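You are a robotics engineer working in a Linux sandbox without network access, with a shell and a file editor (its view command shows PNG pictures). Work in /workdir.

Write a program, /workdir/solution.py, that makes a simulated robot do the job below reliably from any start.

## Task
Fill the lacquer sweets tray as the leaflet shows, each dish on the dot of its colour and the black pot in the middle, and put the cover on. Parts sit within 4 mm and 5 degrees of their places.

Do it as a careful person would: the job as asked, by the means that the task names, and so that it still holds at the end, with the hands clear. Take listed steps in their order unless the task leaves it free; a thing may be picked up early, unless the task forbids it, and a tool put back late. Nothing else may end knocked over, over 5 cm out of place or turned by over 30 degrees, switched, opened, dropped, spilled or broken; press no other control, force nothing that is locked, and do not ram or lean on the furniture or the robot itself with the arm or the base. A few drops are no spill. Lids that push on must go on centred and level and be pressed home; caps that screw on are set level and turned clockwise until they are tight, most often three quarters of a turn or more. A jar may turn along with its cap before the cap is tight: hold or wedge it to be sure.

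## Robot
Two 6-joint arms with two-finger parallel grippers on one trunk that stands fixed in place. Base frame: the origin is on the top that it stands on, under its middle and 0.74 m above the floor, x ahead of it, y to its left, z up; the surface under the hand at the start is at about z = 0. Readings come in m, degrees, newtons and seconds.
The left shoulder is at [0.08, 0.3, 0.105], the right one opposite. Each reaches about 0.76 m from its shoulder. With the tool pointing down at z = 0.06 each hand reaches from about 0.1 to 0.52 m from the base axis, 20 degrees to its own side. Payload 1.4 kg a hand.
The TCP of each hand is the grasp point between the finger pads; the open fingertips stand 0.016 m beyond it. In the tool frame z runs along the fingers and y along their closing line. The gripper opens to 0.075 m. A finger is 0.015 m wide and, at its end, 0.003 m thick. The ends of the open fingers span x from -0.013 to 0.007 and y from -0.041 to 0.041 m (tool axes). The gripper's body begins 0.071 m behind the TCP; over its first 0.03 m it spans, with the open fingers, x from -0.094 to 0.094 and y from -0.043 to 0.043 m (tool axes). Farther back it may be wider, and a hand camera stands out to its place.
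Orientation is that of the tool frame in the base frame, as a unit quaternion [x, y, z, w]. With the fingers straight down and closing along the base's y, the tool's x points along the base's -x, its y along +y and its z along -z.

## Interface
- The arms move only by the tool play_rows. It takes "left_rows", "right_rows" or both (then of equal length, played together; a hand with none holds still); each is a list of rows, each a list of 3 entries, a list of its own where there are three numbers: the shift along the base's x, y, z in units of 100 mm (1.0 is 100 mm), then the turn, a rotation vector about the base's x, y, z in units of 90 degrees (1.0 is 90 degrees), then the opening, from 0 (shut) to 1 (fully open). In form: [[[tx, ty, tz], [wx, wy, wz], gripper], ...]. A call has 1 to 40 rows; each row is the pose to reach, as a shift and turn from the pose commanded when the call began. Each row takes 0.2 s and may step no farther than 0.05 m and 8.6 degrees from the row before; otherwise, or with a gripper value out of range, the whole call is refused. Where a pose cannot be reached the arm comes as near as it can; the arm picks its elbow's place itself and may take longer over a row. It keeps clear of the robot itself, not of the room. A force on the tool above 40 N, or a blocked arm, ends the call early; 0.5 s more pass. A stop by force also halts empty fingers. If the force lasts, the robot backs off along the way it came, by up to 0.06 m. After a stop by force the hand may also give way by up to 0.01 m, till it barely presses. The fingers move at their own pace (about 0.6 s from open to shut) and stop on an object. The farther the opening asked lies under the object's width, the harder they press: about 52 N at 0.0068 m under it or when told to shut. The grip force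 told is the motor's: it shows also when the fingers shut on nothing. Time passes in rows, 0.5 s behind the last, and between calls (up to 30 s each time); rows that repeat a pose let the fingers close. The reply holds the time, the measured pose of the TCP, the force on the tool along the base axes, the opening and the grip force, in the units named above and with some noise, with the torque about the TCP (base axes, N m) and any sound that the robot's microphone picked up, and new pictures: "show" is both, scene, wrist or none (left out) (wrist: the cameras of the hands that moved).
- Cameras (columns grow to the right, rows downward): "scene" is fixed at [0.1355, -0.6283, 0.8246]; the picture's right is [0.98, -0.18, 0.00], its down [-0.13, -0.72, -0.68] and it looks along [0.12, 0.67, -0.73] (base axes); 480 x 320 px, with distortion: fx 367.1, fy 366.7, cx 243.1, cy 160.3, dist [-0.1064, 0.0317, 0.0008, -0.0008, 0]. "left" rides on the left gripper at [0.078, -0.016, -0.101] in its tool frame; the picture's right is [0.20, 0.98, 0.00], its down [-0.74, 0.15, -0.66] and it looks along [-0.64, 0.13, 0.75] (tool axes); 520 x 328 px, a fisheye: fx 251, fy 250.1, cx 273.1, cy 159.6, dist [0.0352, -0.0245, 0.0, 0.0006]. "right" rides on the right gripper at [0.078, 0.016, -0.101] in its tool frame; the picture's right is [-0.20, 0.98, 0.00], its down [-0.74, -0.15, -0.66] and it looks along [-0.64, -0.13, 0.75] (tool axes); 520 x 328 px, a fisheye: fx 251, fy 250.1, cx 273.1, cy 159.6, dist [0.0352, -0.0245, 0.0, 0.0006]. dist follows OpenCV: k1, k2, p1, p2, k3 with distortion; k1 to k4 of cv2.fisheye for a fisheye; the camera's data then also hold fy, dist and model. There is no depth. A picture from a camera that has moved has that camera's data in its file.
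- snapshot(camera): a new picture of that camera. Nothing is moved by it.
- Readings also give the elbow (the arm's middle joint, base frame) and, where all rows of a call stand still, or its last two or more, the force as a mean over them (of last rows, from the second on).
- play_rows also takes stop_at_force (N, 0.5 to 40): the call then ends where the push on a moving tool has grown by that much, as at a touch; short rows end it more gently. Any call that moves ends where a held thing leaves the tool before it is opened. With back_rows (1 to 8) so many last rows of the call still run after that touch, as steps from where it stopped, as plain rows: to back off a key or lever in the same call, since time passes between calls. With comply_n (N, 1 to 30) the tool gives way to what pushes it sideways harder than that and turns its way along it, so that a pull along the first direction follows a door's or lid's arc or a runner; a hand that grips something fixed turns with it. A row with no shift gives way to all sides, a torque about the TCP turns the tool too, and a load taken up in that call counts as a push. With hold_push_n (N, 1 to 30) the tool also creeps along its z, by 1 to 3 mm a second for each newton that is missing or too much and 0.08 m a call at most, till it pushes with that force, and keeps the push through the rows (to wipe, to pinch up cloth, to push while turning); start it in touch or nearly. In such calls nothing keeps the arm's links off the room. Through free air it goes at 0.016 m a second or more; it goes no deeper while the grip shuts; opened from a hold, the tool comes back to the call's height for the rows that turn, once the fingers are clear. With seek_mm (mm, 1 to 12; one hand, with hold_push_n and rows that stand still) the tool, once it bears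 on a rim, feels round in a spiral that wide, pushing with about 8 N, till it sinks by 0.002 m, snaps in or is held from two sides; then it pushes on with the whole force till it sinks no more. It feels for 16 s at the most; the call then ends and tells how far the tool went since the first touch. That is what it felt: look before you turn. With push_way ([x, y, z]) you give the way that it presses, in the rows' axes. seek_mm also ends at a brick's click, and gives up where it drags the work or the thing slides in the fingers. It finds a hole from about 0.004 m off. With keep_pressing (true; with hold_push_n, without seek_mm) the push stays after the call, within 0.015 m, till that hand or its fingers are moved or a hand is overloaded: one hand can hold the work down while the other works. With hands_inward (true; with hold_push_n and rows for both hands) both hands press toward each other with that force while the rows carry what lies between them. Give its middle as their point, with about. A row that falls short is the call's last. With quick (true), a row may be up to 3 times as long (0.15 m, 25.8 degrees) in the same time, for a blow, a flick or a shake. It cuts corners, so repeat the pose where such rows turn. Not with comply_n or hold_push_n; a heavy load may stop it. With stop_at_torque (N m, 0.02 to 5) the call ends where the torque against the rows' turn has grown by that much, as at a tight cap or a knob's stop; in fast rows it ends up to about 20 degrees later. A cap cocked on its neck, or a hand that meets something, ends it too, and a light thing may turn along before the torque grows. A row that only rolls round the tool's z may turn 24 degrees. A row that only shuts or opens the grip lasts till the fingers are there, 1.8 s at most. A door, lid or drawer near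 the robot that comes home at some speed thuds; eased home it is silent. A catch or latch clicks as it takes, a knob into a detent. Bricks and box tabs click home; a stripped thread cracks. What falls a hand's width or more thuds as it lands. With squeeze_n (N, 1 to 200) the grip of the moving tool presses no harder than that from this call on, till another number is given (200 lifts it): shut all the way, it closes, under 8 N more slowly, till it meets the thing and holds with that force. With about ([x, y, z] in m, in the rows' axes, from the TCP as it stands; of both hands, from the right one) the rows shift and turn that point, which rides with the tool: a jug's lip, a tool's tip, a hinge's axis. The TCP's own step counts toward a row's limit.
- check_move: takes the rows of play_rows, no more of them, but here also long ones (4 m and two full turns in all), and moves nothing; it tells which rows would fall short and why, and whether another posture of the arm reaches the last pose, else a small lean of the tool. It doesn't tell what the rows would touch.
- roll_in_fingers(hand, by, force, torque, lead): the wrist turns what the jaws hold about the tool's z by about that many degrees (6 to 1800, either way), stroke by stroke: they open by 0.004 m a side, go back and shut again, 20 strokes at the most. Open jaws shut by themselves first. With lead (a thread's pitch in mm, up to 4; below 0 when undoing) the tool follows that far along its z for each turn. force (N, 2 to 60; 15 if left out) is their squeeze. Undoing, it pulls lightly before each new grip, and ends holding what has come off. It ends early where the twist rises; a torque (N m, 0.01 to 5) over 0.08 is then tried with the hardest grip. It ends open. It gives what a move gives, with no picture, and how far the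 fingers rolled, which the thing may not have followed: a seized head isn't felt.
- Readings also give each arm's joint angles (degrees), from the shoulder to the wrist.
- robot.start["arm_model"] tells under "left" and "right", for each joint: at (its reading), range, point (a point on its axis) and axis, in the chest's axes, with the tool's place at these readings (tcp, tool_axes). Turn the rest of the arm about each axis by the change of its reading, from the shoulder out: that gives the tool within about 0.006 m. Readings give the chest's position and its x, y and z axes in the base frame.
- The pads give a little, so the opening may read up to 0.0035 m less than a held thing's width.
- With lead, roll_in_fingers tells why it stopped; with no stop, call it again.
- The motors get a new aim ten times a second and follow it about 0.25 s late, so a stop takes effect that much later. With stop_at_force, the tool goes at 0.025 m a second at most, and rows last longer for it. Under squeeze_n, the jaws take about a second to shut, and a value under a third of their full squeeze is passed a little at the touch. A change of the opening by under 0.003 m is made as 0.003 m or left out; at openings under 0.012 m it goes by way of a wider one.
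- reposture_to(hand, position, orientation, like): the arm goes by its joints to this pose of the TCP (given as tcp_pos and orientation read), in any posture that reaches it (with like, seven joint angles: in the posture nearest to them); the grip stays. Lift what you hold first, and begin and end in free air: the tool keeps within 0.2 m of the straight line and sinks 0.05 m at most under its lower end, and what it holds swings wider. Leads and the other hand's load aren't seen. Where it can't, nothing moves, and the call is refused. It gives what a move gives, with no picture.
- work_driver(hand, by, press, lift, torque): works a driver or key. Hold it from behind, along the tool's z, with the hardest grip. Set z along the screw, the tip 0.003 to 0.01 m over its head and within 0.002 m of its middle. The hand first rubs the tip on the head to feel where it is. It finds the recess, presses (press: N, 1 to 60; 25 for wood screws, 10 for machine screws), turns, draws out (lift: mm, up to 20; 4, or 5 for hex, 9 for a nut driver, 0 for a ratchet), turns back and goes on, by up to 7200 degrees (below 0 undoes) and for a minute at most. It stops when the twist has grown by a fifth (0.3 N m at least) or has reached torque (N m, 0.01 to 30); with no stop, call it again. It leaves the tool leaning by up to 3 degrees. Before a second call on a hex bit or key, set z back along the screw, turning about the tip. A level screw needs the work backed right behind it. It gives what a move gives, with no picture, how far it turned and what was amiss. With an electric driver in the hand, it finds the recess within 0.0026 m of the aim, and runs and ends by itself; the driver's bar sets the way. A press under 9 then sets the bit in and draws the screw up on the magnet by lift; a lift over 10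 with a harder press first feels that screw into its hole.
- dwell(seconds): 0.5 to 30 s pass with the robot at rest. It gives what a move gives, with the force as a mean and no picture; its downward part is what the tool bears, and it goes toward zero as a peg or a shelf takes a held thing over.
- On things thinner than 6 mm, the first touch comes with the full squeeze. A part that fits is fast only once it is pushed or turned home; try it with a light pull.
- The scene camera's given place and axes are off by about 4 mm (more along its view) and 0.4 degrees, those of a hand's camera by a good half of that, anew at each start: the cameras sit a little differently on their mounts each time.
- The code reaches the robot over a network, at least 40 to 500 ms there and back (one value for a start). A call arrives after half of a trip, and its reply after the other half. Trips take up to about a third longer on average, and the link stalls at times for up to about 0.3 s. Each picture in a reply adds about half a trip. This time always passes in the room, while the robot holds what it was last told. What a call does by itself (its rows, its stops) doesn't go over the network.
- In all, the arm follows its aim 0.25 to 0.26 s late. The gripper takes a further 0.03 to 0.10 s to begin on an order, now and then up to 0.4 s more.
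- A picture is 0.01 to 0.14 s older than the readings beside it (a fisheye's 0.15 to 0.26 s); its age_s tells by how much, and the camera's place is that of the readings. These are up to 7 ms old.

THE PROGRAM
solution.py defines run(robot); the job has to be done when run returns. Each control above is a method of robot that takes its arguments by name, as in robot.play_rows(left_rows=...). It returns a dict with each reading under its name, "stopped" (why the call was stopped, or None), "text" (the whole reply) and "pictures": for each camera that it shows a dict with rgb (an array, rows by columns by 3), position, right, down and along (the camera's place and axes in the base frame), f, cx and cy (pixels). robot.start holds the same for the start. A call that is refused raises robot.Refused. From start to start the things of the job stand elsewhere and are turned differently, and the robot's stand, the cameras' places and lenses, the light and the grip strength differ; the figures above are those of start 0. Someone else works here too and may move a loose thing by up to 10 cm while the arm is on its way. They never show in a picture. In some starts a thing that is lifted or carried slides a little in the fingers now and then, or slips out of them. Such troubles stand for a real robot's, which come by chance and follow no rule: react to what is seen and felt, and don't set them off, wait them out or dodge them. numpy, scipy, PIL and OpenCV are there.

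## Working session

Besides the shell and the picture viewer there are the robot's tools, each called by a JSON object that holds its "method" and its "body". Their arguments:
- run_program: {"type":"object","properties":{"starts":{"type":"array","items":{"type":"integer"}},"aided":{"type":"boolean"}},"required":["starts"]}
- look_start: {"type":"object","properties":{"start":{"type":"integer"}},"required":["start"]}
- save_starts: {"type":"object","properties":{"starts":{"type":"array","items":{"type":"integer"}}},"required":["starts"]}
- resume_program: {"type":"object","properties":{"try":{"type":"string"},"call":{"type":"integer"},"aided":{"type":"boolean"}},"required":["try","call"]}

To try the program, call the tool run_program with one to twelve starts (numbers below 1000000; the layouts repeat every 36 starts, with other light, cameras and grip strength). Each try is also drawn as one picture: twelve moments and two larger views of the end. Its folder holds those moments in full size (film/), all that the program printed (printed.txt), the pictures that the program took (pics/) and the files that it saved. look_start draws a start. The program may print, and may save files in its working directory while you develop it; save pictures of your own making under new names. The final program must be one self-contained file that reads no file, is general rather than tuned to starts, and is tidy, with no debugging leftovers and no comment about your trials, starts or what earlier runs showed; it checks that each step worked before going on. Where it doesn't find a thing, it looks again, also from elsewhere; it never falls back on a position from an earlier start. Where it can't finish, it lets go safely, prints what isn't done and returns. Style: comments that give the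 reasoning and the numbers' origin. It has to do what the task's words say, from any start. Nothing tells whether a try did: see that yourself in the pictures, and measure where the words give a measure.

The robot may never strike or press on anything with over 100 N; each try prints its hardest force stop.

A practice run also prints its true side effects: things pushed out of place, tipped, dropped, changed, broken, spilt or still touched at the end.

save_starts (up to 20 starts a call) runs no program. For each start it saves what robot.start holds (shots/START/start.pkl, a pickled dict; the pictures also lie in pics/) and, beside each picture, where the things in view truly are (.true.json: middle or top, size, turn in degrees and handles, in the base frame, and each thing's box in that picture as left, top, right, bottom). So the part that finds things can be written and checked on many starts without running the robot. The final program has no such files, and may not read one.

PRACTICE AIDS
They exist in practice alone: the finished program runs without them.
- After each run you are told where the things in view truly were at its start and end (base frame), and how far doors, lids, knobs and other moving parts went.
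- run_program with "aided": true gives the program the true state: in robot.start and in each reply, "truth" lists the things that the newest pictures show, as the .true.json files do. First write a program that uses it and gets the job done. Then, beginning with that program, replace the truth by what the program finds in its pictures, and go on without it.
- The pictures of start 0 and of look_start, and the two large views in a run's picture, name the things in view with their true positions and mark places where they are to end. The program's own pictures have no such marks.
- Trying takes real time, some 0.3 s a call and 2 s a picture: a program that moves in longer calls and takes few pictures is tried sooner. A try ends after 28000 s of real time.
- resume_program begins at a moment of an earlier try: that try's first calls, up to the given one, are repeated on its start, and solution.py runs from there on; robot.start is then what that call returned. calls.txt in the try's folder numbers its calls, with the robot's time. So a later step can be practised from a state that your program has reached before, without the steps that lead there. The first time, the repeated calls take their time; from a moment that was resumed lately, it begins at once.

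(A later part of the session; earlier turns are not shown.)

```bash
cd /workdir && cat parts/10_geom.py parts/15_kin.py parts/20_shapes.py
```

```text
import itertools

import cv2
import numpy as np
from scipy.spatial import ConvexHull
from scipy.spatial.transform import Rotation

# ---------------------------------------------------------------- geometry
# Poses are 4 x 4 matrices; lengths are in metres and angles in radians.

DEG = np.pi / 180
UP = np.array([0.0, 0.0, 1.0])


def rot_x(a):
    c, s = np.cos(a), np.sin(a)
    return np.array([[1, 0, 0, 0], [0, c, -s, 0], [0, s, c, 0], [0, 0, 0, 1.0]])


def rot_y(a):
    c, s = np.cos(a), np.sin(a)
    return np.array([[c, 0, s, 0], [0, 1, 0, 0], [-s, 0, c, 0], [0, 0, 0, 1.0]])


def rot_z(a):
    c, s = np.cos(a), np.sin(a)
    return np.array([[c, -s, 0, 0], [s, c, 0, 0], [0, 0, 1, 0], [0, 0, 0, 1.0]])


def shift(x=0.0, y=0.0, z=0.0):
    return np.array([[1, 0, 0, x], [0, 1, 0, y], [0, 0, 1, z], [0, 0, 0, 1.0]])


def inv(T):
    out = np.eye(4)
    out[:3, :3] = T[:3, :3].T
    out[:3, 3] = -T[:3, :3].T @ T[:3, 3]
    return out


def to_pose(v):
    """Pose (or stack of poses) from [rotation vector, shift]."""
    v = np.asarray(v, float)
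    T = np.zeros(v.shape[:-1] + (4, 4))
    T[..., :3, :3] = Rotation.from_rotvec(v[..., :3]).as_matrix()
    T[..., :3, 3], T[..., 3, 3] = v[..., 3:], 1
    return T


def to_vector(T):
    return np.concatenate([Rotation.from_matrix(T[..., :3, :3]).as_rotvec(), T[..., :3, 3]], -1)


def apply(T, points):
    return points @ np.swapaxes(T[..., :3, :3], -1, -2) + T[..., None, :3, 3]


def unit(v):
    return v / (np.linalg.norm(v, axis=-1, keepdims=True) + 1e-12)


def wrap(a, period=2 * np.pi):
    return (a + period / 2) % period - period / 2


def yaw_of(T):
    return np.arctan2(T[1, 0] - T[0, 1], T[0, 0] + T[1, 1])


def tilt_of(T):
    return np.arccos(np.clip(T[2, 2], -1, 1))


def levelled(T, z=0.0):
    return shift(T[0, 3], T[1, 3], z) @ rot_z(yaw_of(T))


def spread(tilt, yaw, xy, z):
    """Standard deviations of a pose, given in degrees and millimetres."""
    return np.array([tilt * DEG, tilt * DEG, yaw * DEG, xy / 1000, xy / 1000, z / 1000])


def hexagon(apothem):
    a = np.arange(6) * 60 * DEG
    return np.c_[np.cos(a), np.sin(a)] * apothem / np.cos(30 * DEG)


def at_height(outline, z):
    return np.c_[outline, np.full(len(outline), z)]


class Solid:
    """A convex solid, for sight lines and clearances."""

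    def __init__(self, corners):
        self.corners = np.array(corners, float)
        planes = ConvexHull(self.corners).equations
        self.planes = planes[np.unique(planes.round(5) + 0.0, axis=0, return_index=True)[1]]

    def distance(self, points):
        """Distance from the solid, negative inside; too small near corners, which is safe."""
        return (points @ self.planes[:, :3].T + self.planes[:, 3]).max(-1)

    def hides(self, eye, points, margin):
        """Which sight lines from the eye to the points pass through the solid."""
        a = self.planes[:, :3] @ eye + self.planes[:, 3] - margin
        b = points @ self.planes[:, :3].T + self.planes[:, 3] - margin
        t = a / np.where(np.abs(a - b) < 1e-12, 1e-12, a - b)
        enters = np.where((a > 0) & (b <= 0), t, 0).max(-1)
        leaves = np.where((a <= 0) & (b > 0), t, 1).min(-1)
        return (enters < leaves) & ~((a > 0) & (b > 0)).any(-1)


def prism(outline, bottom, top):
    return Solid(np.vstack([at_height(outline, bottom), at_height(outline, top)]))


def box(x, y, z):
    return Solid(list(itertools.product(x, y, z)))


# ---------------------------------------------------------------- the arms
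# Link lengths are those of robot.start["arm_model"]. Joints here: base yaw, shoulder, elbow,
# wrist pitch, wrist side-swing and roll, the last two being zero with the tool in the arm's plane.

HANDS = ("left", "right")
SIDE = {"left": 1, "right": -1}
UPPER, FOREARM, WRIST, HAND, CRANK, SHOULDER = 0.264, 0.2522, 0.0739, 0.1664, 0.0439, 0.020
ELBOW_BEND = 13.76 * DEG
DOWN = rot_y(np.pi)  # the tool pointing down, with its camera toward -x
# The joints' ranges less a margin for corrections; the elbow also stays short of straight.
LOWEST = np.array([-135, -80, 24, -86, -80, -116]) * DEG
HIGHEST = np.array([135, 112, 168, 87, 80, 116]) * DEG


def foot(hand):
    return np.array([0.06, 0.3 * SIDE[hand], 0.105])


def links(hand, q):
    """Frames at the shoulder, the elbow, the wrist's pitch joint, its cross point and the TCP."""
    shoulder = shift(*foot(hand)) @ rot_z(q[0]) @ shift(SHOULDER)
    elbow = shoulder @ rot_y(q[1]) @ shift(z=UPPER)
    wrist = elbow @ rot_y(q[2] - ELBOW_BEND) @ shift(z=FOREARM)
    cross = wrist @ rot_y(q[3] + ELBOW_BEND) @ shift(z=WRIST)
    return shoulder, elbow, wrist, cross, cross @ rot_x(q[4]) @ rot_z(q[5]) @ shift(CRANK, 0, HAND)


def forward(hand, q):
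    return links(hand, q)[-1]


def joints(hand, T):
    """Elbow-up joint angles for tool poses; beyond the arm's length they leave it straight."""
    x, y, z = np.moveaxis(T[..., :3, 3] - T[..., :3, :3] @ [CRANK, 0, HAND] - foot(hand), -1, 0)
    yaw = np.arctan2(y, x)
    c, s = np.cos(yaw)[..., None], np.sin(yaw)[..., None]
    outward, sideways = c * T[..., 0, :3] + s * T[..., 1, :3], c * T[..., 1, :3] - s * T[..., 0, :3]
    pitch = np.arctan2(outward[..., 2], T[..., 2, 2]) % (2 * np.pi)
    r, z = np.hypot(x, y) - SHOULDER - WRIST * np.sin(pitch), z - WRIST * np.cos(pitch)
    bend = np.arccos(np.clip((r * r + z * z - UPPER ** 2 - FOREARM ** 2) / (2 * UPPER * FOREARM), -1, 1))
    shoulder = np.arctan2(r, z) - np.arctan2(FOREARM * np.sin(bend), UPPER + FOREARM * np.cos(bend))
    elbow = bend + ELBOW_BEND
    swing, roll = -np.arcsin(np.clip(sideways[..., 2], -1, 1)), np.arctan2(sideways[..., 0], sideways[..., 1])
    return np.stack([yaw, shoulder, elbow, pitch - shoulder - elbow, swing, roll], -1)


def to_polar(hand, T):
    """A tool pose as bearing and distance from the arm's foot, height, twist about the vertical
    (counted from the bearing) and two angles of tilt. Straight lines in these keep a load level."""
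    x, y = T[:2, 3] - foot(hand)[:2]
    bearing, twist = np.arctan2(y, x), yaw_of(T @ DOWN)
    return np.r_[bearing, np.hypot(x, y), T[2, 3], wrap(twist - bearing), to_vector(rot_z(-twist) @ T @ DOWN)[:2]]


def from_polar(hand, bearing, distance, z, twist=0.0, tilt_x=0.0, tilt_y=0.0):
    place = shift(*foot(hand)[:2], z) @ rot_z(bearing) @ shift(distance) @ rot_z(twist)
    return place @ to_pose([tilt_x, tilt_y, 0, 0, 0, 0]) @ DOWN


# ---------------------------------------------------------------- the parts
# Every part's frame lies in the middle of its underside. A hexagon has corners on its x axis,
# and a dish has its long side toward +y. Sizes are measured from close views of the parts.

DOTS = ["red", "yellow", "green", "orange", "blue", "white"]  # anticlockwise from the tray's +y
STEPS = ["yellow", "red", "orange", "green", "white", "blue", "pot", "cover"]  # the leaflet's order
FLOOR = 0.0075       # top of the tray's plate; the dishes, the pot and the cover all stand on it
RIM_TOP = 0.0233
DOT_CIRCLE = 0.0582  # from the tray's middle to a dot, which is also the middle of its dish
DISH_TOP, POT_TOP, COVER_TOP, KNOB_TOP = 0.036, 0.056, 0.064, 0.090

COLOURS = DOTS + ["black", "table", "gold", "any", "none", "light"]


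def dish_outline(inset=0.0):
    """94 x 57 mm, with sides at 60 degrees."""
    y, slope = 0.0285 - inset, np.tan(30 * DEG)
    middle = 0.047 - 0.0285 * slope - inset / np.cos(30 * DEG)
    return np.array([[middle + y * slope, y], [-middle - y * slope, y],
                     [-middle + y * slope, -y], [middle - y * slope, -y]])


def sides(outline):
    """Ends and outward normal of each side of an anticlockwise outline."""
    for a, b in zip(outline, np.roll(outline, -1, 0)):
        yield a, b, unit(np.array([b[1] - a[1], a[0] - b[0], 0.0]))


def along(a, b, step, trim=0.0):
    length = np.linalg.norm(b - a)
    count = max(1, int(round((length - 2 * trim) / step)))
    t = (trim + (np.arange(count) + 0.5) / count * (length - 2 * trim)) / length
    return a + t[:, None] * (b - a)


class Samples:
    """Points on a part's surface, each with the colour that belongs there. A point shows only
    where its `front` faces the eye and its `back`, if it has one, faces away."""

    def __init__(self):
        self.columns = {}

    def add(self, points, colour, weight=1.0, front=UP, back=(0, 0, 0), way=UP, side=UP):
        n = len(points)
        new = dict(point=points, colour=np.full(n, COLOURS.index(colour)), weight=np.full(n, weight))
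        for name, vector in dict(front=front, back=back, way=way, side=side).items():
            new[name] = np.broadcast_to(np.array(vector, float), (n, 3))
        for name, values in new.items():
            self.columns[name] = np.concatenate([self.columns.get(name, values[:0]), values])

    def __getitem__(self, name):
        return self.columns[name]

    def facing(self, eye):
        """Cosine between each front and its sight line; zero where the point does not show."""
        sight = unit(eye[..., None, :] - self["point"])
        shows = (sight * self["back"]).sum(-1) <= 0
        return np.maximum((sight * self["front"]).sum(-1), 0) * shows


class Shape:
    """What a part looks like. Patches (colours on it) and the halo (table around it) find it
    roughly; edges, each with a known colour on one side, then place it to a fraction of a pixel."""

    def __init__(self, outline, height, turns, step):
        self.outline, self.height, self.turns, self.step = outline, height, turns, step
        self.radius = np.linalg.norm(outline, axis=1).max()
        self.solids = [prism(outline, 0, height)]  # what must not be hit
        self.screens = list(self.solids)           # what cannot be seen through
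        self.masks = list(self.solids)             # what lies in front of everything else when it is held
        self.twins = [np.eye(4)]                   # poses in which it looks nearly the same
        self.patches, self.halo, self.edges = Samples(), Samples(), Samples()

    def line(self, a, b, colour, side, **kind):
        self.edges.add(along(a, b, self.step, 0.002), colour, way=unit(b - a), side=side, **kind)

    def border(self, outline, z, colour, inward, weight=1.0):
        """Edges all round an outline, with the colour inside or outside of it."""
        for a, b, normal in sides(outline):
            self.line(np.r_[a, z], np.r_[b, z], colour, -normal if inward else normal, weight=weight)

    def band(self, outline, z, colour, weight=1.0):
        for a, b, _ in sides(outline):
            self.patches.add(along(np.r_[a, z], np.r_[b, z], 3 * self.step), colour, weight)

    def walls(self, top, colour, levels=(0.3, 0.7), foot=0.5):
        """Upright walls on the outline. Their feet lie in shadow and so count less. Black lacquer
        mirrors whatever is near, so its edges can have any colour."""
        faces = list(sides(self.outline))
        outer, rim = ("any", "any") if colour == "black" else (colour, "light")
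        for i, (a, b, normal) in enumerate(faces):
            a0, b0, a1, b1 = np.r_[a, 0], np.r_[b, 0], np.r_[a, top], np.r_[b, top]
            way, before, after = unit(b0 - a0), faces[i - 1][2], faces[(i + 1) % len(faces)][2]
            self.line(a1, b1, outer, -normal, back=normal)
            self.line(a1, b1, rim, -normal, front=normal, back=-UP, weight=0.5)
            self.line(a0, b0, outer, UP, front=normal, back=-UP, weight=foot)
            self.line(a0, a1, outer, way, front=normal, back=before, weight=0.7)
            self.line(b0, b1, outer, -way, front=normal, back=after, weight=0.7)
            for level in levels:
                points = along(a0, b0, 3 * self.step) + level * top * UP
                self.patches.add(points, colour, front=normal)
            for start, end, other in ((a1, b1, UP), (a0, b0, -UP), (a0, a1, before)):
                points = along(start, end, 3 * self.step) + 0.0045 * unit(normal + other)
                self.halo.add(points, colour, front=normal, back=other)
                self.halo.add(points, colour, front=other, back=normal)

    def underside(self, colour):
        """What shows only of a part that has fallen over."""
        edge = "any" if colour == "black" else colour
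        for a, b, normal in sides(self.outline):
            self.line(np.r_[a, self.height], np.r_[b, self.height], edge, -UP, front=normal, back=UP)
            self.line(np.r_[a, 0], np.r_[b, 0], edge, -normal, front=-UP, back=normal)


def ring_solids(section):
    """A hexagonal ring as six solids, from its section's (apothem, height) corners."""
    return [Solid([(*corner * apothem, z) for corner in (a, b) for apothem, z in section])
            for a, b, _ in sides(hexagon(1.0))]


def dish_shape(colour):
    shape = Shape(dish_outline(), DISH_TOP, 1, 0.003)
    # It is a triangle with one corner cut off, so a third of a turn nearly matches.
    shape.twins = [shift(y=0.001) @ rot_z(a * DEG) @ shift(y=-0.001) for a in (0, 120, 240)]
    shape.walls(DISH_TOP, colour)
    shape.underside(colour)
    shape.border(dish_outline(0.0028), DISH_TOP, colour, inward=False)  # the rim's inner edge
    shape.band(dish_outline(0.0014), DISH_TOP, colour)
    shape.band(dish_outline(0.012), DISH_TOP, "none")  # sweets: anything but table or dish
    return shape


def pot_shape():
    shape = Shape(hexagon(0.025), POT_TOP, 6, 0.002)
    shape.walls(POT_TOP, "black", levels=(0.2, 0.5, 0.8))
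    shape.underside("black")
    shape.band(hexagon(0.012), POT_TOP, "red", 2.0)  # the melon seeds
    return shape


def cover_shape():
    shape = Shape(hexagon(0.0985), COVER_TOP, 6, 0.006)
    shape.walls(COVER_TOP, "red", foot=0.3)
    shape.border(hexagon(0.080), COVER_TOP, "red", inward=False)  # the window
    shape.band(hexagon(0.090), COVER_TOP, "red", 2.0)
    shape.patches.add(at_height(hexagon(0.005), KNOB_TOP), "gold", 2.0)
    for a, b, _ in sides(hexagon(0.060)):
        shape.halo.add(along(np.r_[a, COVER_TOP], np.r_[b, COVER_TOP], 0.02), "red")
    knob = prism(hexagon(0.013), COVER_TOP, KNOB_TOP)
    shape.solids.append(knob)
    shape.masks = [knob] + ring_solids(list(itertools.product((0.080, 0.0985), (COVER_TOP - 0.003, COVER_TOP))))
    shape.screens = shape.masks + ring_solids(list(itertools.product((0.093, 0.0985), (0, COVER_TOP))))
    return shape


def tray_shape(filled=()):
    """The tray; for the rough search its dishes, if it has any yet, count as a part of it."""
    shape = Shape(hexagon(0.1028), FLOOR, 1, 0.005)
    shape.solids.append(prism(hexagon(0.0922), FLOOR, RIM_TOP))
    shape.screens = ring_solids(list(itertools.product((0.0892, 0.0908), (FLOOR, RIM_TOP - 0.001))))
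    shape.twins = [rot_z(k * 60 * DEG) for k in range(6)]
    skyline = FLOOR + DISH_TOP if filled else RIM_TOP
    for a, b, normal in sides(shape.outline):
        shape.line(np.r_[a, FLOOR], np.r_[b, FLOOR], "red", -normal, back=normal, weight=1.5)
        shape.line(np.r_[a, 0], np.r_[b, 0], "red", UP, front=normal)
        for z, back in ((skyline, normal), (0, -normal)):
            shape.halo.add(along(np.r_[a, z], np.r_[b, z], 0.015) + 0.006 * normal, "red", back=back)
        ledge = along(np.r_[0.95 * a, FLOOR], np.r_[0.95 * b, FLOOR], 0.015)
        shape.patches.add(ledge, "red", 0.7, back=-normal - 0.3 * UP)
    # The rim has a gold cap shaped like a steep roof: two eaves and a ridge.
    for a, b, normal in sides(hexagon(1.0)):
        for sign, apothem in ((-1, 0.0880), (1, 0.0923)):
            roof, other = (unit(s * normal + 0.45 * UP) for s in (sign, -sign))
            uphill = UP - 0.45 * sign * normal
            eave = 0.0184 - 0.0006 * sign
            shape.line(np.r_[apothem * a, eave], np.r_[apothem * b, eave], "gold", uphill,
                       front=roof, weight=0.6)
            shape.line(np.r_[0.0904 * a, RIM_TOP], np.r_[0.0904 * b, RIM_TOP], "gold", -uphill,
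                       front=roof, back=other, weight=0.7)
    angles = np.arange(20) * 18 * DEG
    ring = np.c_[np.cos(angles), np.sin(angles), 0 * angles]
    for colour in DOTS:
        place = seat(colour)
        centre = place[:3, 3] + 0.0008 * UP
        if colour in filled:
            for a, b, _ in sides(dish_outline(0.0014)):
                shape.patches.add(apply(place, along(np.r_[a, DISH_TOP], np.r_[b, DISH_TOP], 0.012)), colour)
            continue
        shape.patches.add(centre + 0.006 * ring[::4], colour, 2.0)
        shape.patches.add(centre + 0.021 * ring[::2], "red", 0.5)
        if colour != "red":  # the red dot hardly stands out from the lacquer
            shape.edges.add(centre + 0.0135 * ring, "red", way=np.cross(UP, ring), side=ring)
    return shape


def leaflet_shape():
    """An A3 card leaning back by 27 degrees, with its foot along x and its face toward -y."""
    shape = Shape(np.array([(-0.21, 0), (0.21, 0), (0.21, 0.193), (-0.21, 0.193)]), 0.265, 1, 0.02)
    top = np.array([0, 0.134, 0.265])
    shape.solids = shape.screens = [Solid([*at_height(shape.outline, 0), top + [0.21, 0, 0], top - [0.21, 0, 0]])]
    face, corner = unit(np.cross([1, 0, 0], top)), np.array([0.21, 0, 0])
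    for level in (0.03, 0.25, 0.5, 0.75, 0.97):
        shape.patches.add(along(-corner, corner, 0.02) + level * top, "white", 2.0 if level < 0.1 else 1.0, face)
    shape.halo.add(along(-corner, corner, 0.02) - [0, 0.012, 0], "white")
    for sign in (-1, 1):
        shape.halo.add(along(0 * top, 0.5 * top, 0.02) + sign * 1.07 * corner, "white")
    return shape


def seat(name):
    """Where a part belongs, in the tray's frame."""
    if name in DOTS:
        return rot_z(DOTS.index(name) * 60 * DEG) @ shift(0, DOT_CIRCLE, FLOOR)
    return shift(z=FLOOR)


SHAPES = {colour: dish_shape(colour) for colour in DOTS}
SHAPES.update(pot=pot_shape(), cover=cover_shape(), tray=tray_shape(), leaflet=leaflet_shape())
```

```bash
cd /workdir && cat parts/30_vision.py parts/40_estimate.py
```

```text
# ---------------------------------------------------------------- seeing

TABLE_LOW, TABLE_HIGH = np.array([-0.04, -0.72]), np.array([0.74, 0.72])  # where things can stand


def ramp(value, zero, one):
    return np.clip((value - zero) / (one - zero), 0, 1)


def pick(image, pixels):
    """The image's values at fractional pixel positions."""
    flat = pixels.reshape(-1, 2).astype(np.float32)
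    grid = np.zeros((-(-len(flat) // 1024) * 1024, 2), np.float32)  # remap wants a modest 2-D grid
    grid[:len(flat)] = flat
    values = cv2.remap(image, grid.reshape(-1, 1024, 2), None, cv2.INTER_LINEAR)
    return values.reshape(len(grid), -1)[:len(flat)].reshape(pixels.shape[:-1] + image.shape[2:])


def finger(width, sign):
    """One finger in the tool frame: a wedge that leans back toward the wrist's roll axis."""
    corners = [(0.007, 0, 0.016), (-0.003, 0, 0.016), (0.007, 0.003, 0.016), (-0.003, 0.003, 0.016),
               (-0.014, 0, 0.006), (0.022, 0, -0.071), (0.022, 0.019, -0.066),
               (-0.062, 0, -0.062), (-0.045, 0.030, -0.071)]
    return Solid([(x, sign * (width / 2 + y), z) for x, y, z in corners])


class Jaws:
    """Both fingers, as things that stand in the camera's way."""

    def __init__(self, width):
        self.screens = [finger(width, sign) for sign in (-1, 1)]


class View:
    """One picture, with the camera's pose and a map of how well each pixel matches each colour."""

    TABLE = np.array([100.0, 135.0, 105.0])  # the green top under neutral light
    RAYS = {}

    def __init__(self, picture):
        self.focus = np.array([picture["f"], picture["fy"]])
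        self.centre = np.array([picture["cx"], picture["cy"]])
        self.lens, self.fisheye = np.array(picture["dist"], float), picture["model"] == "fisheye"
        axes = np.array([picture["right"], picture["down"], picture["along"]], float).T
        self.read = shift(*picture["position"])
        self.read[:3, :3] = Rotation.from_matrix(axes).as_matrix()
        self.pose = self.read
        self.hand, self.q = None, None  # the arm that took it, and its joint readings
        self.carried = []               # shape and pose (camera frame) of a part in the fingers
        self.rgb = picture["rgb"].astype(np.float32)
        self.rays = self.pixel_rays()
        self.open = np.ones(self.rgb.shape[:2], np.float32)  # zero where the robot is in the way
        self.open[:3], self.open[-3:], self.open[:, :3], self.open[:, -3:] = 0, 0, 0, 0
        if self.fisheye:
            self.open[self.rays[..., 2] < np.cos(58 * DEG)] = 0  # the lens's dark border

    def project(self, points):
        """Pixels of points in the camera's frame."""
        k = self.lens
        if self.fisheye:
            radius = np.hypot(points[..., 0], points[..., 1]) + 1e-12
            angle = np.minimum(np.arctan2(radius, points[..., 2]), 1.5)
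            s = angle * angle
            bent = angle * (1 + s * (k[0] + s * (k[1] + s * (k[2] + s * k[3]))))
            return points[..., :2] * (bent / radius)[..., None] * self.focus + self.centre
        flat = np.clip(points[..., :2] / np.maximum(points[..., 2:], 1e-3), -1.5, 1.5)
        x, y, s = flat[..., 0], flat[..., 1], (flat ** 2).sum(-1)
        gain = 1 + s * (k[0] + s * (k[1] + s * k[4]))
        return np.stack([x * gain + 2 * k[2] * x * y + k[3] * (s + 2 * x * x),
                         y * gain + 2 * k[3] * x * y + k[2] * (s + 2 * y * y)], -1) * self.focus + self.centre

    def pixel_rays(self):
        key = (*self.focus, *self.centre, *self.lens)
        if key not in self.RAYS:
            height, width = self.rgb.shape[:2]
            pixels = np.dstack(np.meshgrid(np.arange(width), np.arange(height))).reshape(-1, 1, 2)
            K = np.array([[self.focus[0], 0, self.centre[0]], [0, self.focus[1], self.centre[1]], [0, 0, 1]])
            undistort = cv2.fisheye.undistortPoints if self.fisheye else cv2.undistortPoints
            flat = undistort(pixels.astype(float), K, self.lens).reshape(height, width, 2)
            self.RAYS[key] = unit(np.dstack([flat, np.ones((height, width))]))
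        return self.RAYS[key]

    def ground(self, z):
        """Where each pixel's ray meets the level z."""
        rays = self.rays @ self.pose[:3, :3].T
        return self.pose[:2, 3] + rays[..., :2] * (self.pose[2, 3] - z) / np.maximum(-rays[..., 2:], 1e-3)

    def mask(self, solid, T, grow):
        """Pixels covered by a solid at the pose T in the camera's frame."""
        corners = apply(T, solid.corners)
        t = np.linspace(0, 1, 7)[:, None, None, None]
        points = (corners[:, None] * t + corners[None] * (1 - t)).reshape(-1, 3)  # edges look curved
        points = points[points[:, 2] > 0.01]
        covered = np.zeros(self.open.shape, np.uint8)
        if len(points) > 2:
            hull = cv2.convexHull(self.project(points).round().astype(np.int32))
            cv2.fillConvexPoly(covered, hull, 1)
            if grow:
                cv2.polylines(covered, [hull], True, 1, 2 * grow)
        return covered > 0

    def classify(self):
        """Balance the colours on the table, then rate each pixel. Glare only adds white, so
        hue is trusted more than saturation or brightness."""
        smooth = cv2.GaussianBlur(self.rgb, (0, 0), 0.7)
        ground = self.ground(0)
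        on_top = (np.abs(ground - [0.33, 0]) < [0.33, 0.65]).all(-1) & (self.open > 0)
        share = smooth / (smooth.sum(-1, keepdims=True) + 1)
        greenish = (on_top & (share[..., 1] > share[..., 0] + 0.02) & (share[..., 1] > share[..., 2] + 0.03)
                    & (share[..., 0] > 0.24) & (smooth[..., 1] > 45))
        top = np.median(smooth[greenish], 0) if greenish.sum() > 500 else self.TABLE
        gain = (self.TABLE / top).astype(np.float32)
        self.image = smooth * gain
        hsv = cv2.cvtColor(cv2.GaussianBlur(self.rgb, (0, 0), 1.0) * gain, cv2.COLOR_RGB2HSV)
        hue, sat, value = hsv[..., 0], hsv[..., 1], hsv[..., 2] / self.TABLE[1]

        def near(centre, full, none):
            return ramp(np.abs(wrap(hue - centre, 360)), none, full)

        vivid = ramp(sat * value, 0.06, 0.13)
        maps = dict(
            red=near(357, 12, 22) * ramp(sat, 0.15, 0.40) * vivid,
            yellow=near(50, 9, 19) * ramp(sat, 0.25, 0.50) * vivid,
            green=near(140, 25, 40) * ramp(sat, 0.33, 0.52) * vivid,
            orange=near(23, 8, 16) * ramp(sat, 0.25, 0.50) * vivid,
            blue=near(213, 20, 40) * ramp(sat, 0.25, 0.50) * vivid,
            white=ramp(sat, 0.20, 0.10) * ramp(value, 0.35, 0.55),
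            black=ramp(value, 0.45, 0.25) * ramp(sat * value, 0.16, 0.09),
            table=near(128, 25, 45) * ramp(sat, 0.06, 0.14) * ramp(sat, 0.52, 0.38) * ramp(value, 0.2, 0.35),
            gold=near(38, 14, 30) * ramp(sat, 0.25, 0.50) * vivid,
            any=0 * value, light=np.log(value + 0.1))
        maps["none"] = 1 - np.maximum(maps["table"], maps["black"] * 0.5)
        self.maps = np.stack([maps[colour] for colour in COLOURS]).astype(np.float32)
        return self

    def rate(self, colour, pixels):
        """How well each pixel matches the colour that goes with it."""
        height, width = self.open.shape
        stacked = np.clip(pixels, 0, [width - 1, height - 1])
        stacked[..., 1] += colour * height
        return pick(self.maps.reshape(-1, width), stacked)

    def texture(self):
        """The picture's fine detail, evened out so that a change of light matters little."""
        grey = np.log(self.rgb + 20).mean(-1)
        detail = cv2.GaussianBlur(grey, (0, 0), 1) - cv2.GaussianBlur(grey, (0, 0), 3)
        return detail / np.sqrt(cv2.GaussianBlur(detail ** 2, (0, 0), 6) + 1e-4)

    def still_shows(self, pattern):
        """Whether a piece of an earlier picture's texture is still in its place, to within a pixel."""
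        scores = cv2.matchTemplate(np.pad(self.texture(), 12), pattern, cv2.TM_CCORR)
        return scores[11:14, 11:14].max() >= max(scores.max(), 0.25 * (pattern ** 2).sum())

    def shows(self, points, others):
        """Which points (in the camera's frame) are in the picture and not behind other things."""
        shows = pick(self.open, self.project(points)) > 0.99
        for shape, T in others:
            back = inv(T)
            for solid in shape.screens:  # slightly shrunk, so that nothing hides its own edges
                shows &= ~solid.hides(back[:3, 3], apply(back, points), -0.0003)
        return shows


def match(view, shape, poses):
    """How well a part at each of these poses (camera frame) explains the colours, from 0 to 1.
    Hidden points count as a little evidence against, so that nothing is found where it cannot be seen."""
    eyes = -np.einsum("nij,ni->nj", poses[:, :3, :3], poses[:, :3, 3])
    score = 1
    for samples in (shape.patches, shape.halo):
        pixels = view.project(apply(poses, samples["point"]))
        facing, rating = samples.facing(eyes), view.rate(samples["colour"], pixels)
        if samples is shape.halo:
            facing = facing > 0
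            rating = 0.5 * (1 - rating) + 0.5 * view.rate(COLOURS.index("table"), pixels)
        weight, shown = facing * samples["weight"], pick(view.open, pixels)
        score = score * (weight * shown * rating).sum(1) / ((weight * (0.8 * shown + 0.2)).sum(1) + 1e-9)
    return score


def search(view, shape, seeds, scatter, rng, rest=np.eye(4)):
    """Best pose near the seeds: keep the best, scatter copies of them ever less, and repeat.
    A part that is not upright is scattered in a frame in which it has the pose `rest`."""
    poses = np.array(seeds)
    twins = shape.twins if rest[2, 2] > 0.5 else [np.eye(4), rot_z(np.pi)]
    for narrowing in (1, 0.7, 0.5, 0.3, 0.2, 0.1):
        copies = poses[rng.integers(len(poses), size=max(500, 2 * len(poses)))]
        copies[::3] = copies[::3] @ rng.choice(twins, len(copies[::3]))
        copies = copies @ to_pose(rng.normal(size=(len(copies), 6)) * scatter * narrowing)
        poses = np.concatenate([poses, copies])
        scores = match(view, shape, poses @ rest)
        poses = poses[np.argsort(-scores)[:25]]
    return poses[0] @ rest, scores.max()


class Fit:
    """A pose in the camera's frame, its information matrix (part's frame), the share of the
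    visible edges that the picture bears out, and their summed weight."""

    def __init__(self, pose, information, support, amount):
        self.pose, self.information, self.support, self.amount = pose, information, support, amount
        self.match = 0.0

    def merit(self):
        """Colours and edges both have to agree, on enough of the part."""
        return self.match * self.support * min(1.0, self.amount / 40)


def visible_edges(view, group, T, others):
    """The edge points of a group that show: place, pixel, direction and normal in the picture
    (toward the side of known colour), colour and weight."""
    rows, screens = [], list(others) + [(shape, T @ place) for shape, place, _ in group]
    for shape, place, trust in group:
        edges, P = shape.edges, T @ place
        points, eye = apply(P, edges["point"]), inv(P)[:3, 3]
        facing = edges.facing(eye)
        keep = facing > 0.03
        keep[keep] = view.shows(points[keep], screens)
        pixels = view.project(points[keep])
        way, side = (view.project(points[keep] + 0.001 * edges[name][keep] @ P[:3, :3].T) - pixels
                     for name in ("way", "side"))
        normal = unit(way)[:, ::-1] * [1, -1]
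        normal *= np.sign((normal * side).sum(1))[:, None]
        # Glossy walls seen at a grazing angle mirror their surroundings.
        weight = trust * edges["weight"][keep] * ramp(facing[keep], 0, 0.3)
        rows.append((apply(place, edges["point"][keep]), pixels, way, normal, edges["colour"][keep], weight))
    return [np.concatenate(column) for column in zip(*rows)]


def colour_steps(view, pixels, way, normal, colour, reach):
    """Where along each normal the colour changes fastest, and how much each such step looks
    like the edge: it has to be clear and to have the part's colour on the right side, with
    another colour or a darker shade of it on the other. Where glare has bleached the part, it is
    enough that the table ends there. For black parts any step counts, and most one from the
    table to something darker."""
    offsets = np.arange(-reach - 2.5, reach + 2.6, 0.5)
    line = pixels[:, None] + offsets[:, None] * normal[:, None]
    profile = sum(pick(view.image, line + t * way[:, None]) for t in (-1, 0, 1)) / 3
    rating = view.rate(colour[:, None], line)
    light, table = (view.rate(COLOURS.index(name), line) for name in ("light", "table"))
    step = np.linalg.norm(profile[:, 5:-3] - profile[:, 3:-5], axis=-1)
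    left, mid, right = step[:, :-2], step[:, 1:-1], step[:, 2:]
    peak = (mid >= left) & (mid > right)
    where = offsets[5:-5] + 0.25 * (left - right) / np.minimum(left - 2 * mid + right, -1e-6) * peak
    inside, outside = np.s_[:, 9:-1], np.s_[:, 1:-9]
    lighter = light[inside] - light[outside]
    coloured = np.max([ramp(rating[inside] - rating[outside], 0.0, 0.35),
                       ramp(rating[inside], 0.2, 0.8) * ramp(lighter, 0.05, 0.25),
                       0.8 * ramp(table[outside] - table[inside], 0.2, 0.7)], axis=0)
    black = np.maximum(0.7, ramp(table[outside], 0.3, 0.8) * ramp(lighter, -0.1, -0.3))
    right_way = np.where(colour[:, None] == COLOURS.index("any"), black, coloured)
    return where, peak * ramp(mid, 2, 9) * (0.05 + 0.95 * right_way) * pick(view.open, line[:, 5:-5])


def fit_edges(view, group, start, prior, sigma, others=(), reaches=(8, 6, 4, 3, 2.5, 2.5)):
    """Fit a rigid group of (shape, pose in the group, weight) to the picture's edges.

    All colour steps within reach pull on an edge point, nearer ones more, and the reach shrinks
    as the pose settles. `prior` with `sigma` holds what the picture does not tell."""
    T = start
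    for reach in reaches:
        points, pixels, way, normal, colour, weight = visible_edges(view, group, T, others)
        if len(points) < 12:
            return Fit(T, np.zeros((6, 6)), 0.0, 0.0)
        where, strength = colour_steps(view, pixels, way, normal, colour, reach)
        moved = T @ to_pose(1e-4 * np.eye(6))
        slopes = ((view.project(apply(moved, points)) - pixels) * normal).sum(-1).T / 1e-4
        change, pull = np.zeros(6), np.diag(sigma ** -2.0)
        off_prior = to_vector(inv(prior) @ T)
        for width in np.linspace(reach / 2, reach / 3, 4):
            miss = where - (slopes @ change)[:, None]
            belief = strength * np.exp(-0.5 * (miss / width) ** 2)
            belief /= belief.sum(1, keepdims=True) + 0.15
            # Neighbouring points err together, so each counts as good to only 1.5 px.
            information = (slopes.T * weight * belief.sum(1)) @ slopes / 1.5 ** 2
            gradient = slopes.T @ (weight * (belief * where).sum(1)) / 1.5 ** 2
            change = np.linalg.solve(information + pull, gradient - pull @ off_prior)
        T = T @ to_pose(change)
    agrees = (strength * (np.abs(miss) < 1.2)).max(1)
    return Fit(T, information, (agrees * weight).sum() / weight.sum(), (agrees * weight).sum())


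def fit_in_hand(view, name, tool, width, seen, fresh):
    """Fit a held part that was last at the pose `seen`; `tool` is the tool's pose (both in the
    camera's frame). A fresh grip lies within a millimetre or two of the plan. Later the part can
    slide down between the pads, or swing about them if it is knocked. Rims in the background
    lend false edges, so the wilder of two poses is believed only if it explains clearly more."""
    up = (view.pose @ tool)[2, :3]
    pivot = tool @ rot_y(np.arctan2(up[0], up[2]))  # between the pads, with its z upward
    place = inv(pivot) @ seen
    jaws = [(Jaws(width + 0.008), tool)]  # set wide, so that the edges between them stay in sight
    twist = 4 if name == "cover" else 1.2 if fresh else 0.4  # the knob is round

    def best_of(drops, swings, swing, sideways, down):
        sigma = np.r_[np.array([twist, swing, twist]) * DEG, sideways, 0.0025 if fresh else 0.0004, down]
        starts = [pivot @ shift(z=-drop) @ rot_y(angle * DEG) for drop in drops for angle in swings]
        return max((fit_edges(view, [(SHAPES[name], place, 1.0)], start, start, sigma, jaws) for start in starts),
                   key=lambda fit: fit.support)

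    best = best_of([0], [0], 1.2, 0.0015, 0.0015) if fresh else best_of([0.001, 0.005, 0.009, 0.013], [0], 2.5, 0.001, 0.003)
    if best.support < (0.45 if fresh else 0.8):
        knocked = best_of([-0.004, 0.004], [-22, -10, 0, 10, 22], 10, 0.005, 0.005)
        if knocked.support > 1.2 * best.support + 0.03:
            best = knocked
    best.pose = best.pose @ place
    return best


def roughness(view, shape, T, z):
    """How mottled a part's end face at this height looks; None if too little of it shows."""
    points = np.vstack([at_height(share * shape.outline, z) for share in np.linspace(0.1, 0.75, 6)])
    points = np.vstack([points + t * (np.roll(points, 1, 0) - points) for t in np.linspace(0, 1, 6, endpoint=False)])
    pixels = view.project(apply(T, points))
    shows = pick(view.open, pixels) > 0.99
    if shows.mean() < 0.5:
        return None
    colours, flat = pick(view.image, pixels[shows]), np.c_[points[shows, :2], np.ones(shows.sum())]
    uneven = colours - flat @ np.linalg.lstsq(flat, colours, rcond=None)[0]
    return np.abs(uneven).mean() / (colours.mean() + 30)


def lid_outward(view, name, fit):
    """A part has the same outline either way up, but its lid shows sweets and its bottom is plain.
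    Turn the fit over if need be; tell whether either face showed well enough to decide."""
    shape, eye = SHAPES[name], inv(fit.pose)[:3, 3]
    at_lid = eye[2] > shape.height
    if max(eye[2] - shape.height, -eye[2]) < 0.25 * np.linalg.norm(eye):
        return False
    rough = roughness(view, shape, fit.pose, shape.height * at_lid)
    if rough is not None and (rough > 0.025) != at_lid:
        fit.pose = fit.pose @ shift(z=shape.height) @ rot_y(np.pi)
    return rough is not None


def blobs(view, name, ignore):
    """Likely places of a part: for each blob of its colour, the points of the table under it."""
    colour = {"pot": "black", "cover": "red", "tray": "red"}.get(name, name)
    shape = SHAPES[name]
    ground = view.ground(0.6 * shape.height)
    inside = ((ground > TABLE_LOW) & (ground < TABLE_HIGH)).all(-1)
    mask = (view.maps[COLOURS.index(colour)] > 0.5) & (view.open > 0) & inside & ~ignore
    joined = cv2.morphologyEx(mask.astype(np.uint8), cv2.MORPH_CLOSE, np.ones((5, 5), np.uint8))
    count, labels, stats, _ = cv2.connectedComponentsWithStats(joined)
    found = []
    for label in 1 + np.argsort(-stats[1:, cv2.CC_STAT_AREA])[:5]:
        points = ground[labels == label]
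        if len(points) >= 15 and np.ptp(points, axis=0).max() > 0.6 * shape.radius:
            found.append(points)
    return found


# ---------------------------------------------------------------- where things truly are


class Estimate:
    """Kalman filter over the arms' errors and the places of the things that lie flat on the table.

    The joint readings are off by some degrees, so every fitted part also calibrates the arm that
    saw it. Per arm the state holds constant joint offsets, offsets that hold only near the present
    posture (play and sag), and the camera's slip on its mount; per part x, y and yaw."""

    STEADY = np.array([1.2, 1.2, 1.2, 1.5, 1.8, 3.5]) * DEG
    PASSING = np.array([0.25, 0.35, 0.35, 0.35, 0.3, 0.3]) * DEG
    SLOTS = {name: 36 + 3 * i for i, name in enumerate(STEPS + ["tray"])}

    def __init__(self, mounts):
        self.mounts = mounts
        arm = np.r_[self.STEADY, self.PASSING, spread(0.25, 0.25, 1.5, 1.5)]
        self.x = np.zeros(36 + 3 * len(self.SLOTS))
        self.P = np.diag(np.r_[arm, arm, np.ones(3 * len(self.SLOTS))] ** 2)
        self.posture = {hand: np.zeros(6) for hand in HANDS}

    def offsets(self, hand, x=None):
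        i, x = 18 * HANDS.index(hand), self.x if x is None else x
        return x[i:i + 6] + x[i + 6:i + 12]

    def mount(self, hand, x=None):
        i, x = 18 * HANDS.index(hand), self.x if x is None else x
        return self.mounts[hand] @ to_pose(x[i + 12:i + 18])

    def camera(self, hand, q, x=None):
        return forward(hand, q + self.offsets(hand, x)) @ self.mount(hand, x)

    def part(self, name, x=None):
        i, x = self.SLOTS[name], self.x if x is None else x
        return shift(x[i], x[i + 1]) @ rot_z(x[i + 2])

    def arrive(self, hand, q):
        """The farther the arm has moved, the less of its passing error stays."""
        kept = 0.9 * np.exp(-np.abs(q - self.posture[hand]).max() / (50 * DEG))
        self.posture[hand] = q
        rows = 18 * HANDS.index(hand) + np.arange(6, 12)
        self.x[rows] *= kept
        self.P[rows] *= kept
        self.P[:, rows] *= kept
        self.P[rows, rows] += (1 - kept ** 2) * self.PASSING ** 2

    def put(self, name, T):
        """Start a part afresh at about this pose."""
        rows = self.SLOTS[name] + np.arange(3)
        self.x[rows] = T[0, 3], T[1, 3], yaw_of(T)
        self.P[rows], self.P[:, rows] = 0, 0
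        self.P[rows, rows] = 0.05 ** 2, 0.05 ** 2, 0.3 ** 2

    def loosen(self, name):
        """Allow for a part having been nudged."""
        rows = self.SLOTS[name] + np.arange(3)
        self.P[rows, rows] += 0.002 ** 2, 0.002 ** 2, DEG ** 2

    def observe(self, name, hand, q, fit):
        """Take in a fit, unless it contradicts the state; tell whether it was taken."""
        noise = 4 * np.linalg.inv(fit.information + np.eye(6)) + np.diag(spread(0.4, 0.2, 0.3, 0.4) ** 2)
        if name != "tray":  # small parts give their distance less surely
            sight = unit(inv(fit.pose)[:3, 3])
            noise[3:, 3:] += np.outer(sight, sight) * (0.012 * np.linalg.norm(fit.pose[:3, 3])) ** 2
        seen = fit.pose @ nearest_turn(name, fit.pose, inv(self.camera(hand, q)) @ self.part(name))

        def miss(x):
            return to_vector(inv(seen) @ inv(self.camera(hand, q, x)) @ self.part(name, x))

        residual, H = miss(self.x), np.zeros((6, len(self.x)))
        for i in np.r_[18 * HANDS.index(hand) + np.arange(18), self.SLOTS[name] + np.arange(3)]:
            H[:, i] = (miss(self.x + 1e-5 * np.eye(len(self.x))[i]) - residual) / 1e-5
        S = H @ self.P @ H.T + noise
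        if residual @ np.linalg.solve(S, residual) > 30:  # six degrees of freedom
            return False
        gain = np.linalg.solve(S, H @ self.P).T
        self.x -= gain @ residual
        self.P -= gain @ S @ gain.T
        return True


def nearest_turn(name, T, goal):
    """The turn of a symmetric part that brings its pose T nearest to the goal."""
    period = 2 * np.pi / SHAPES[name].turns
    angle = yaw_of(inv(T) @ goal)
    return rot_z(angle - wrap(angle, period))
```

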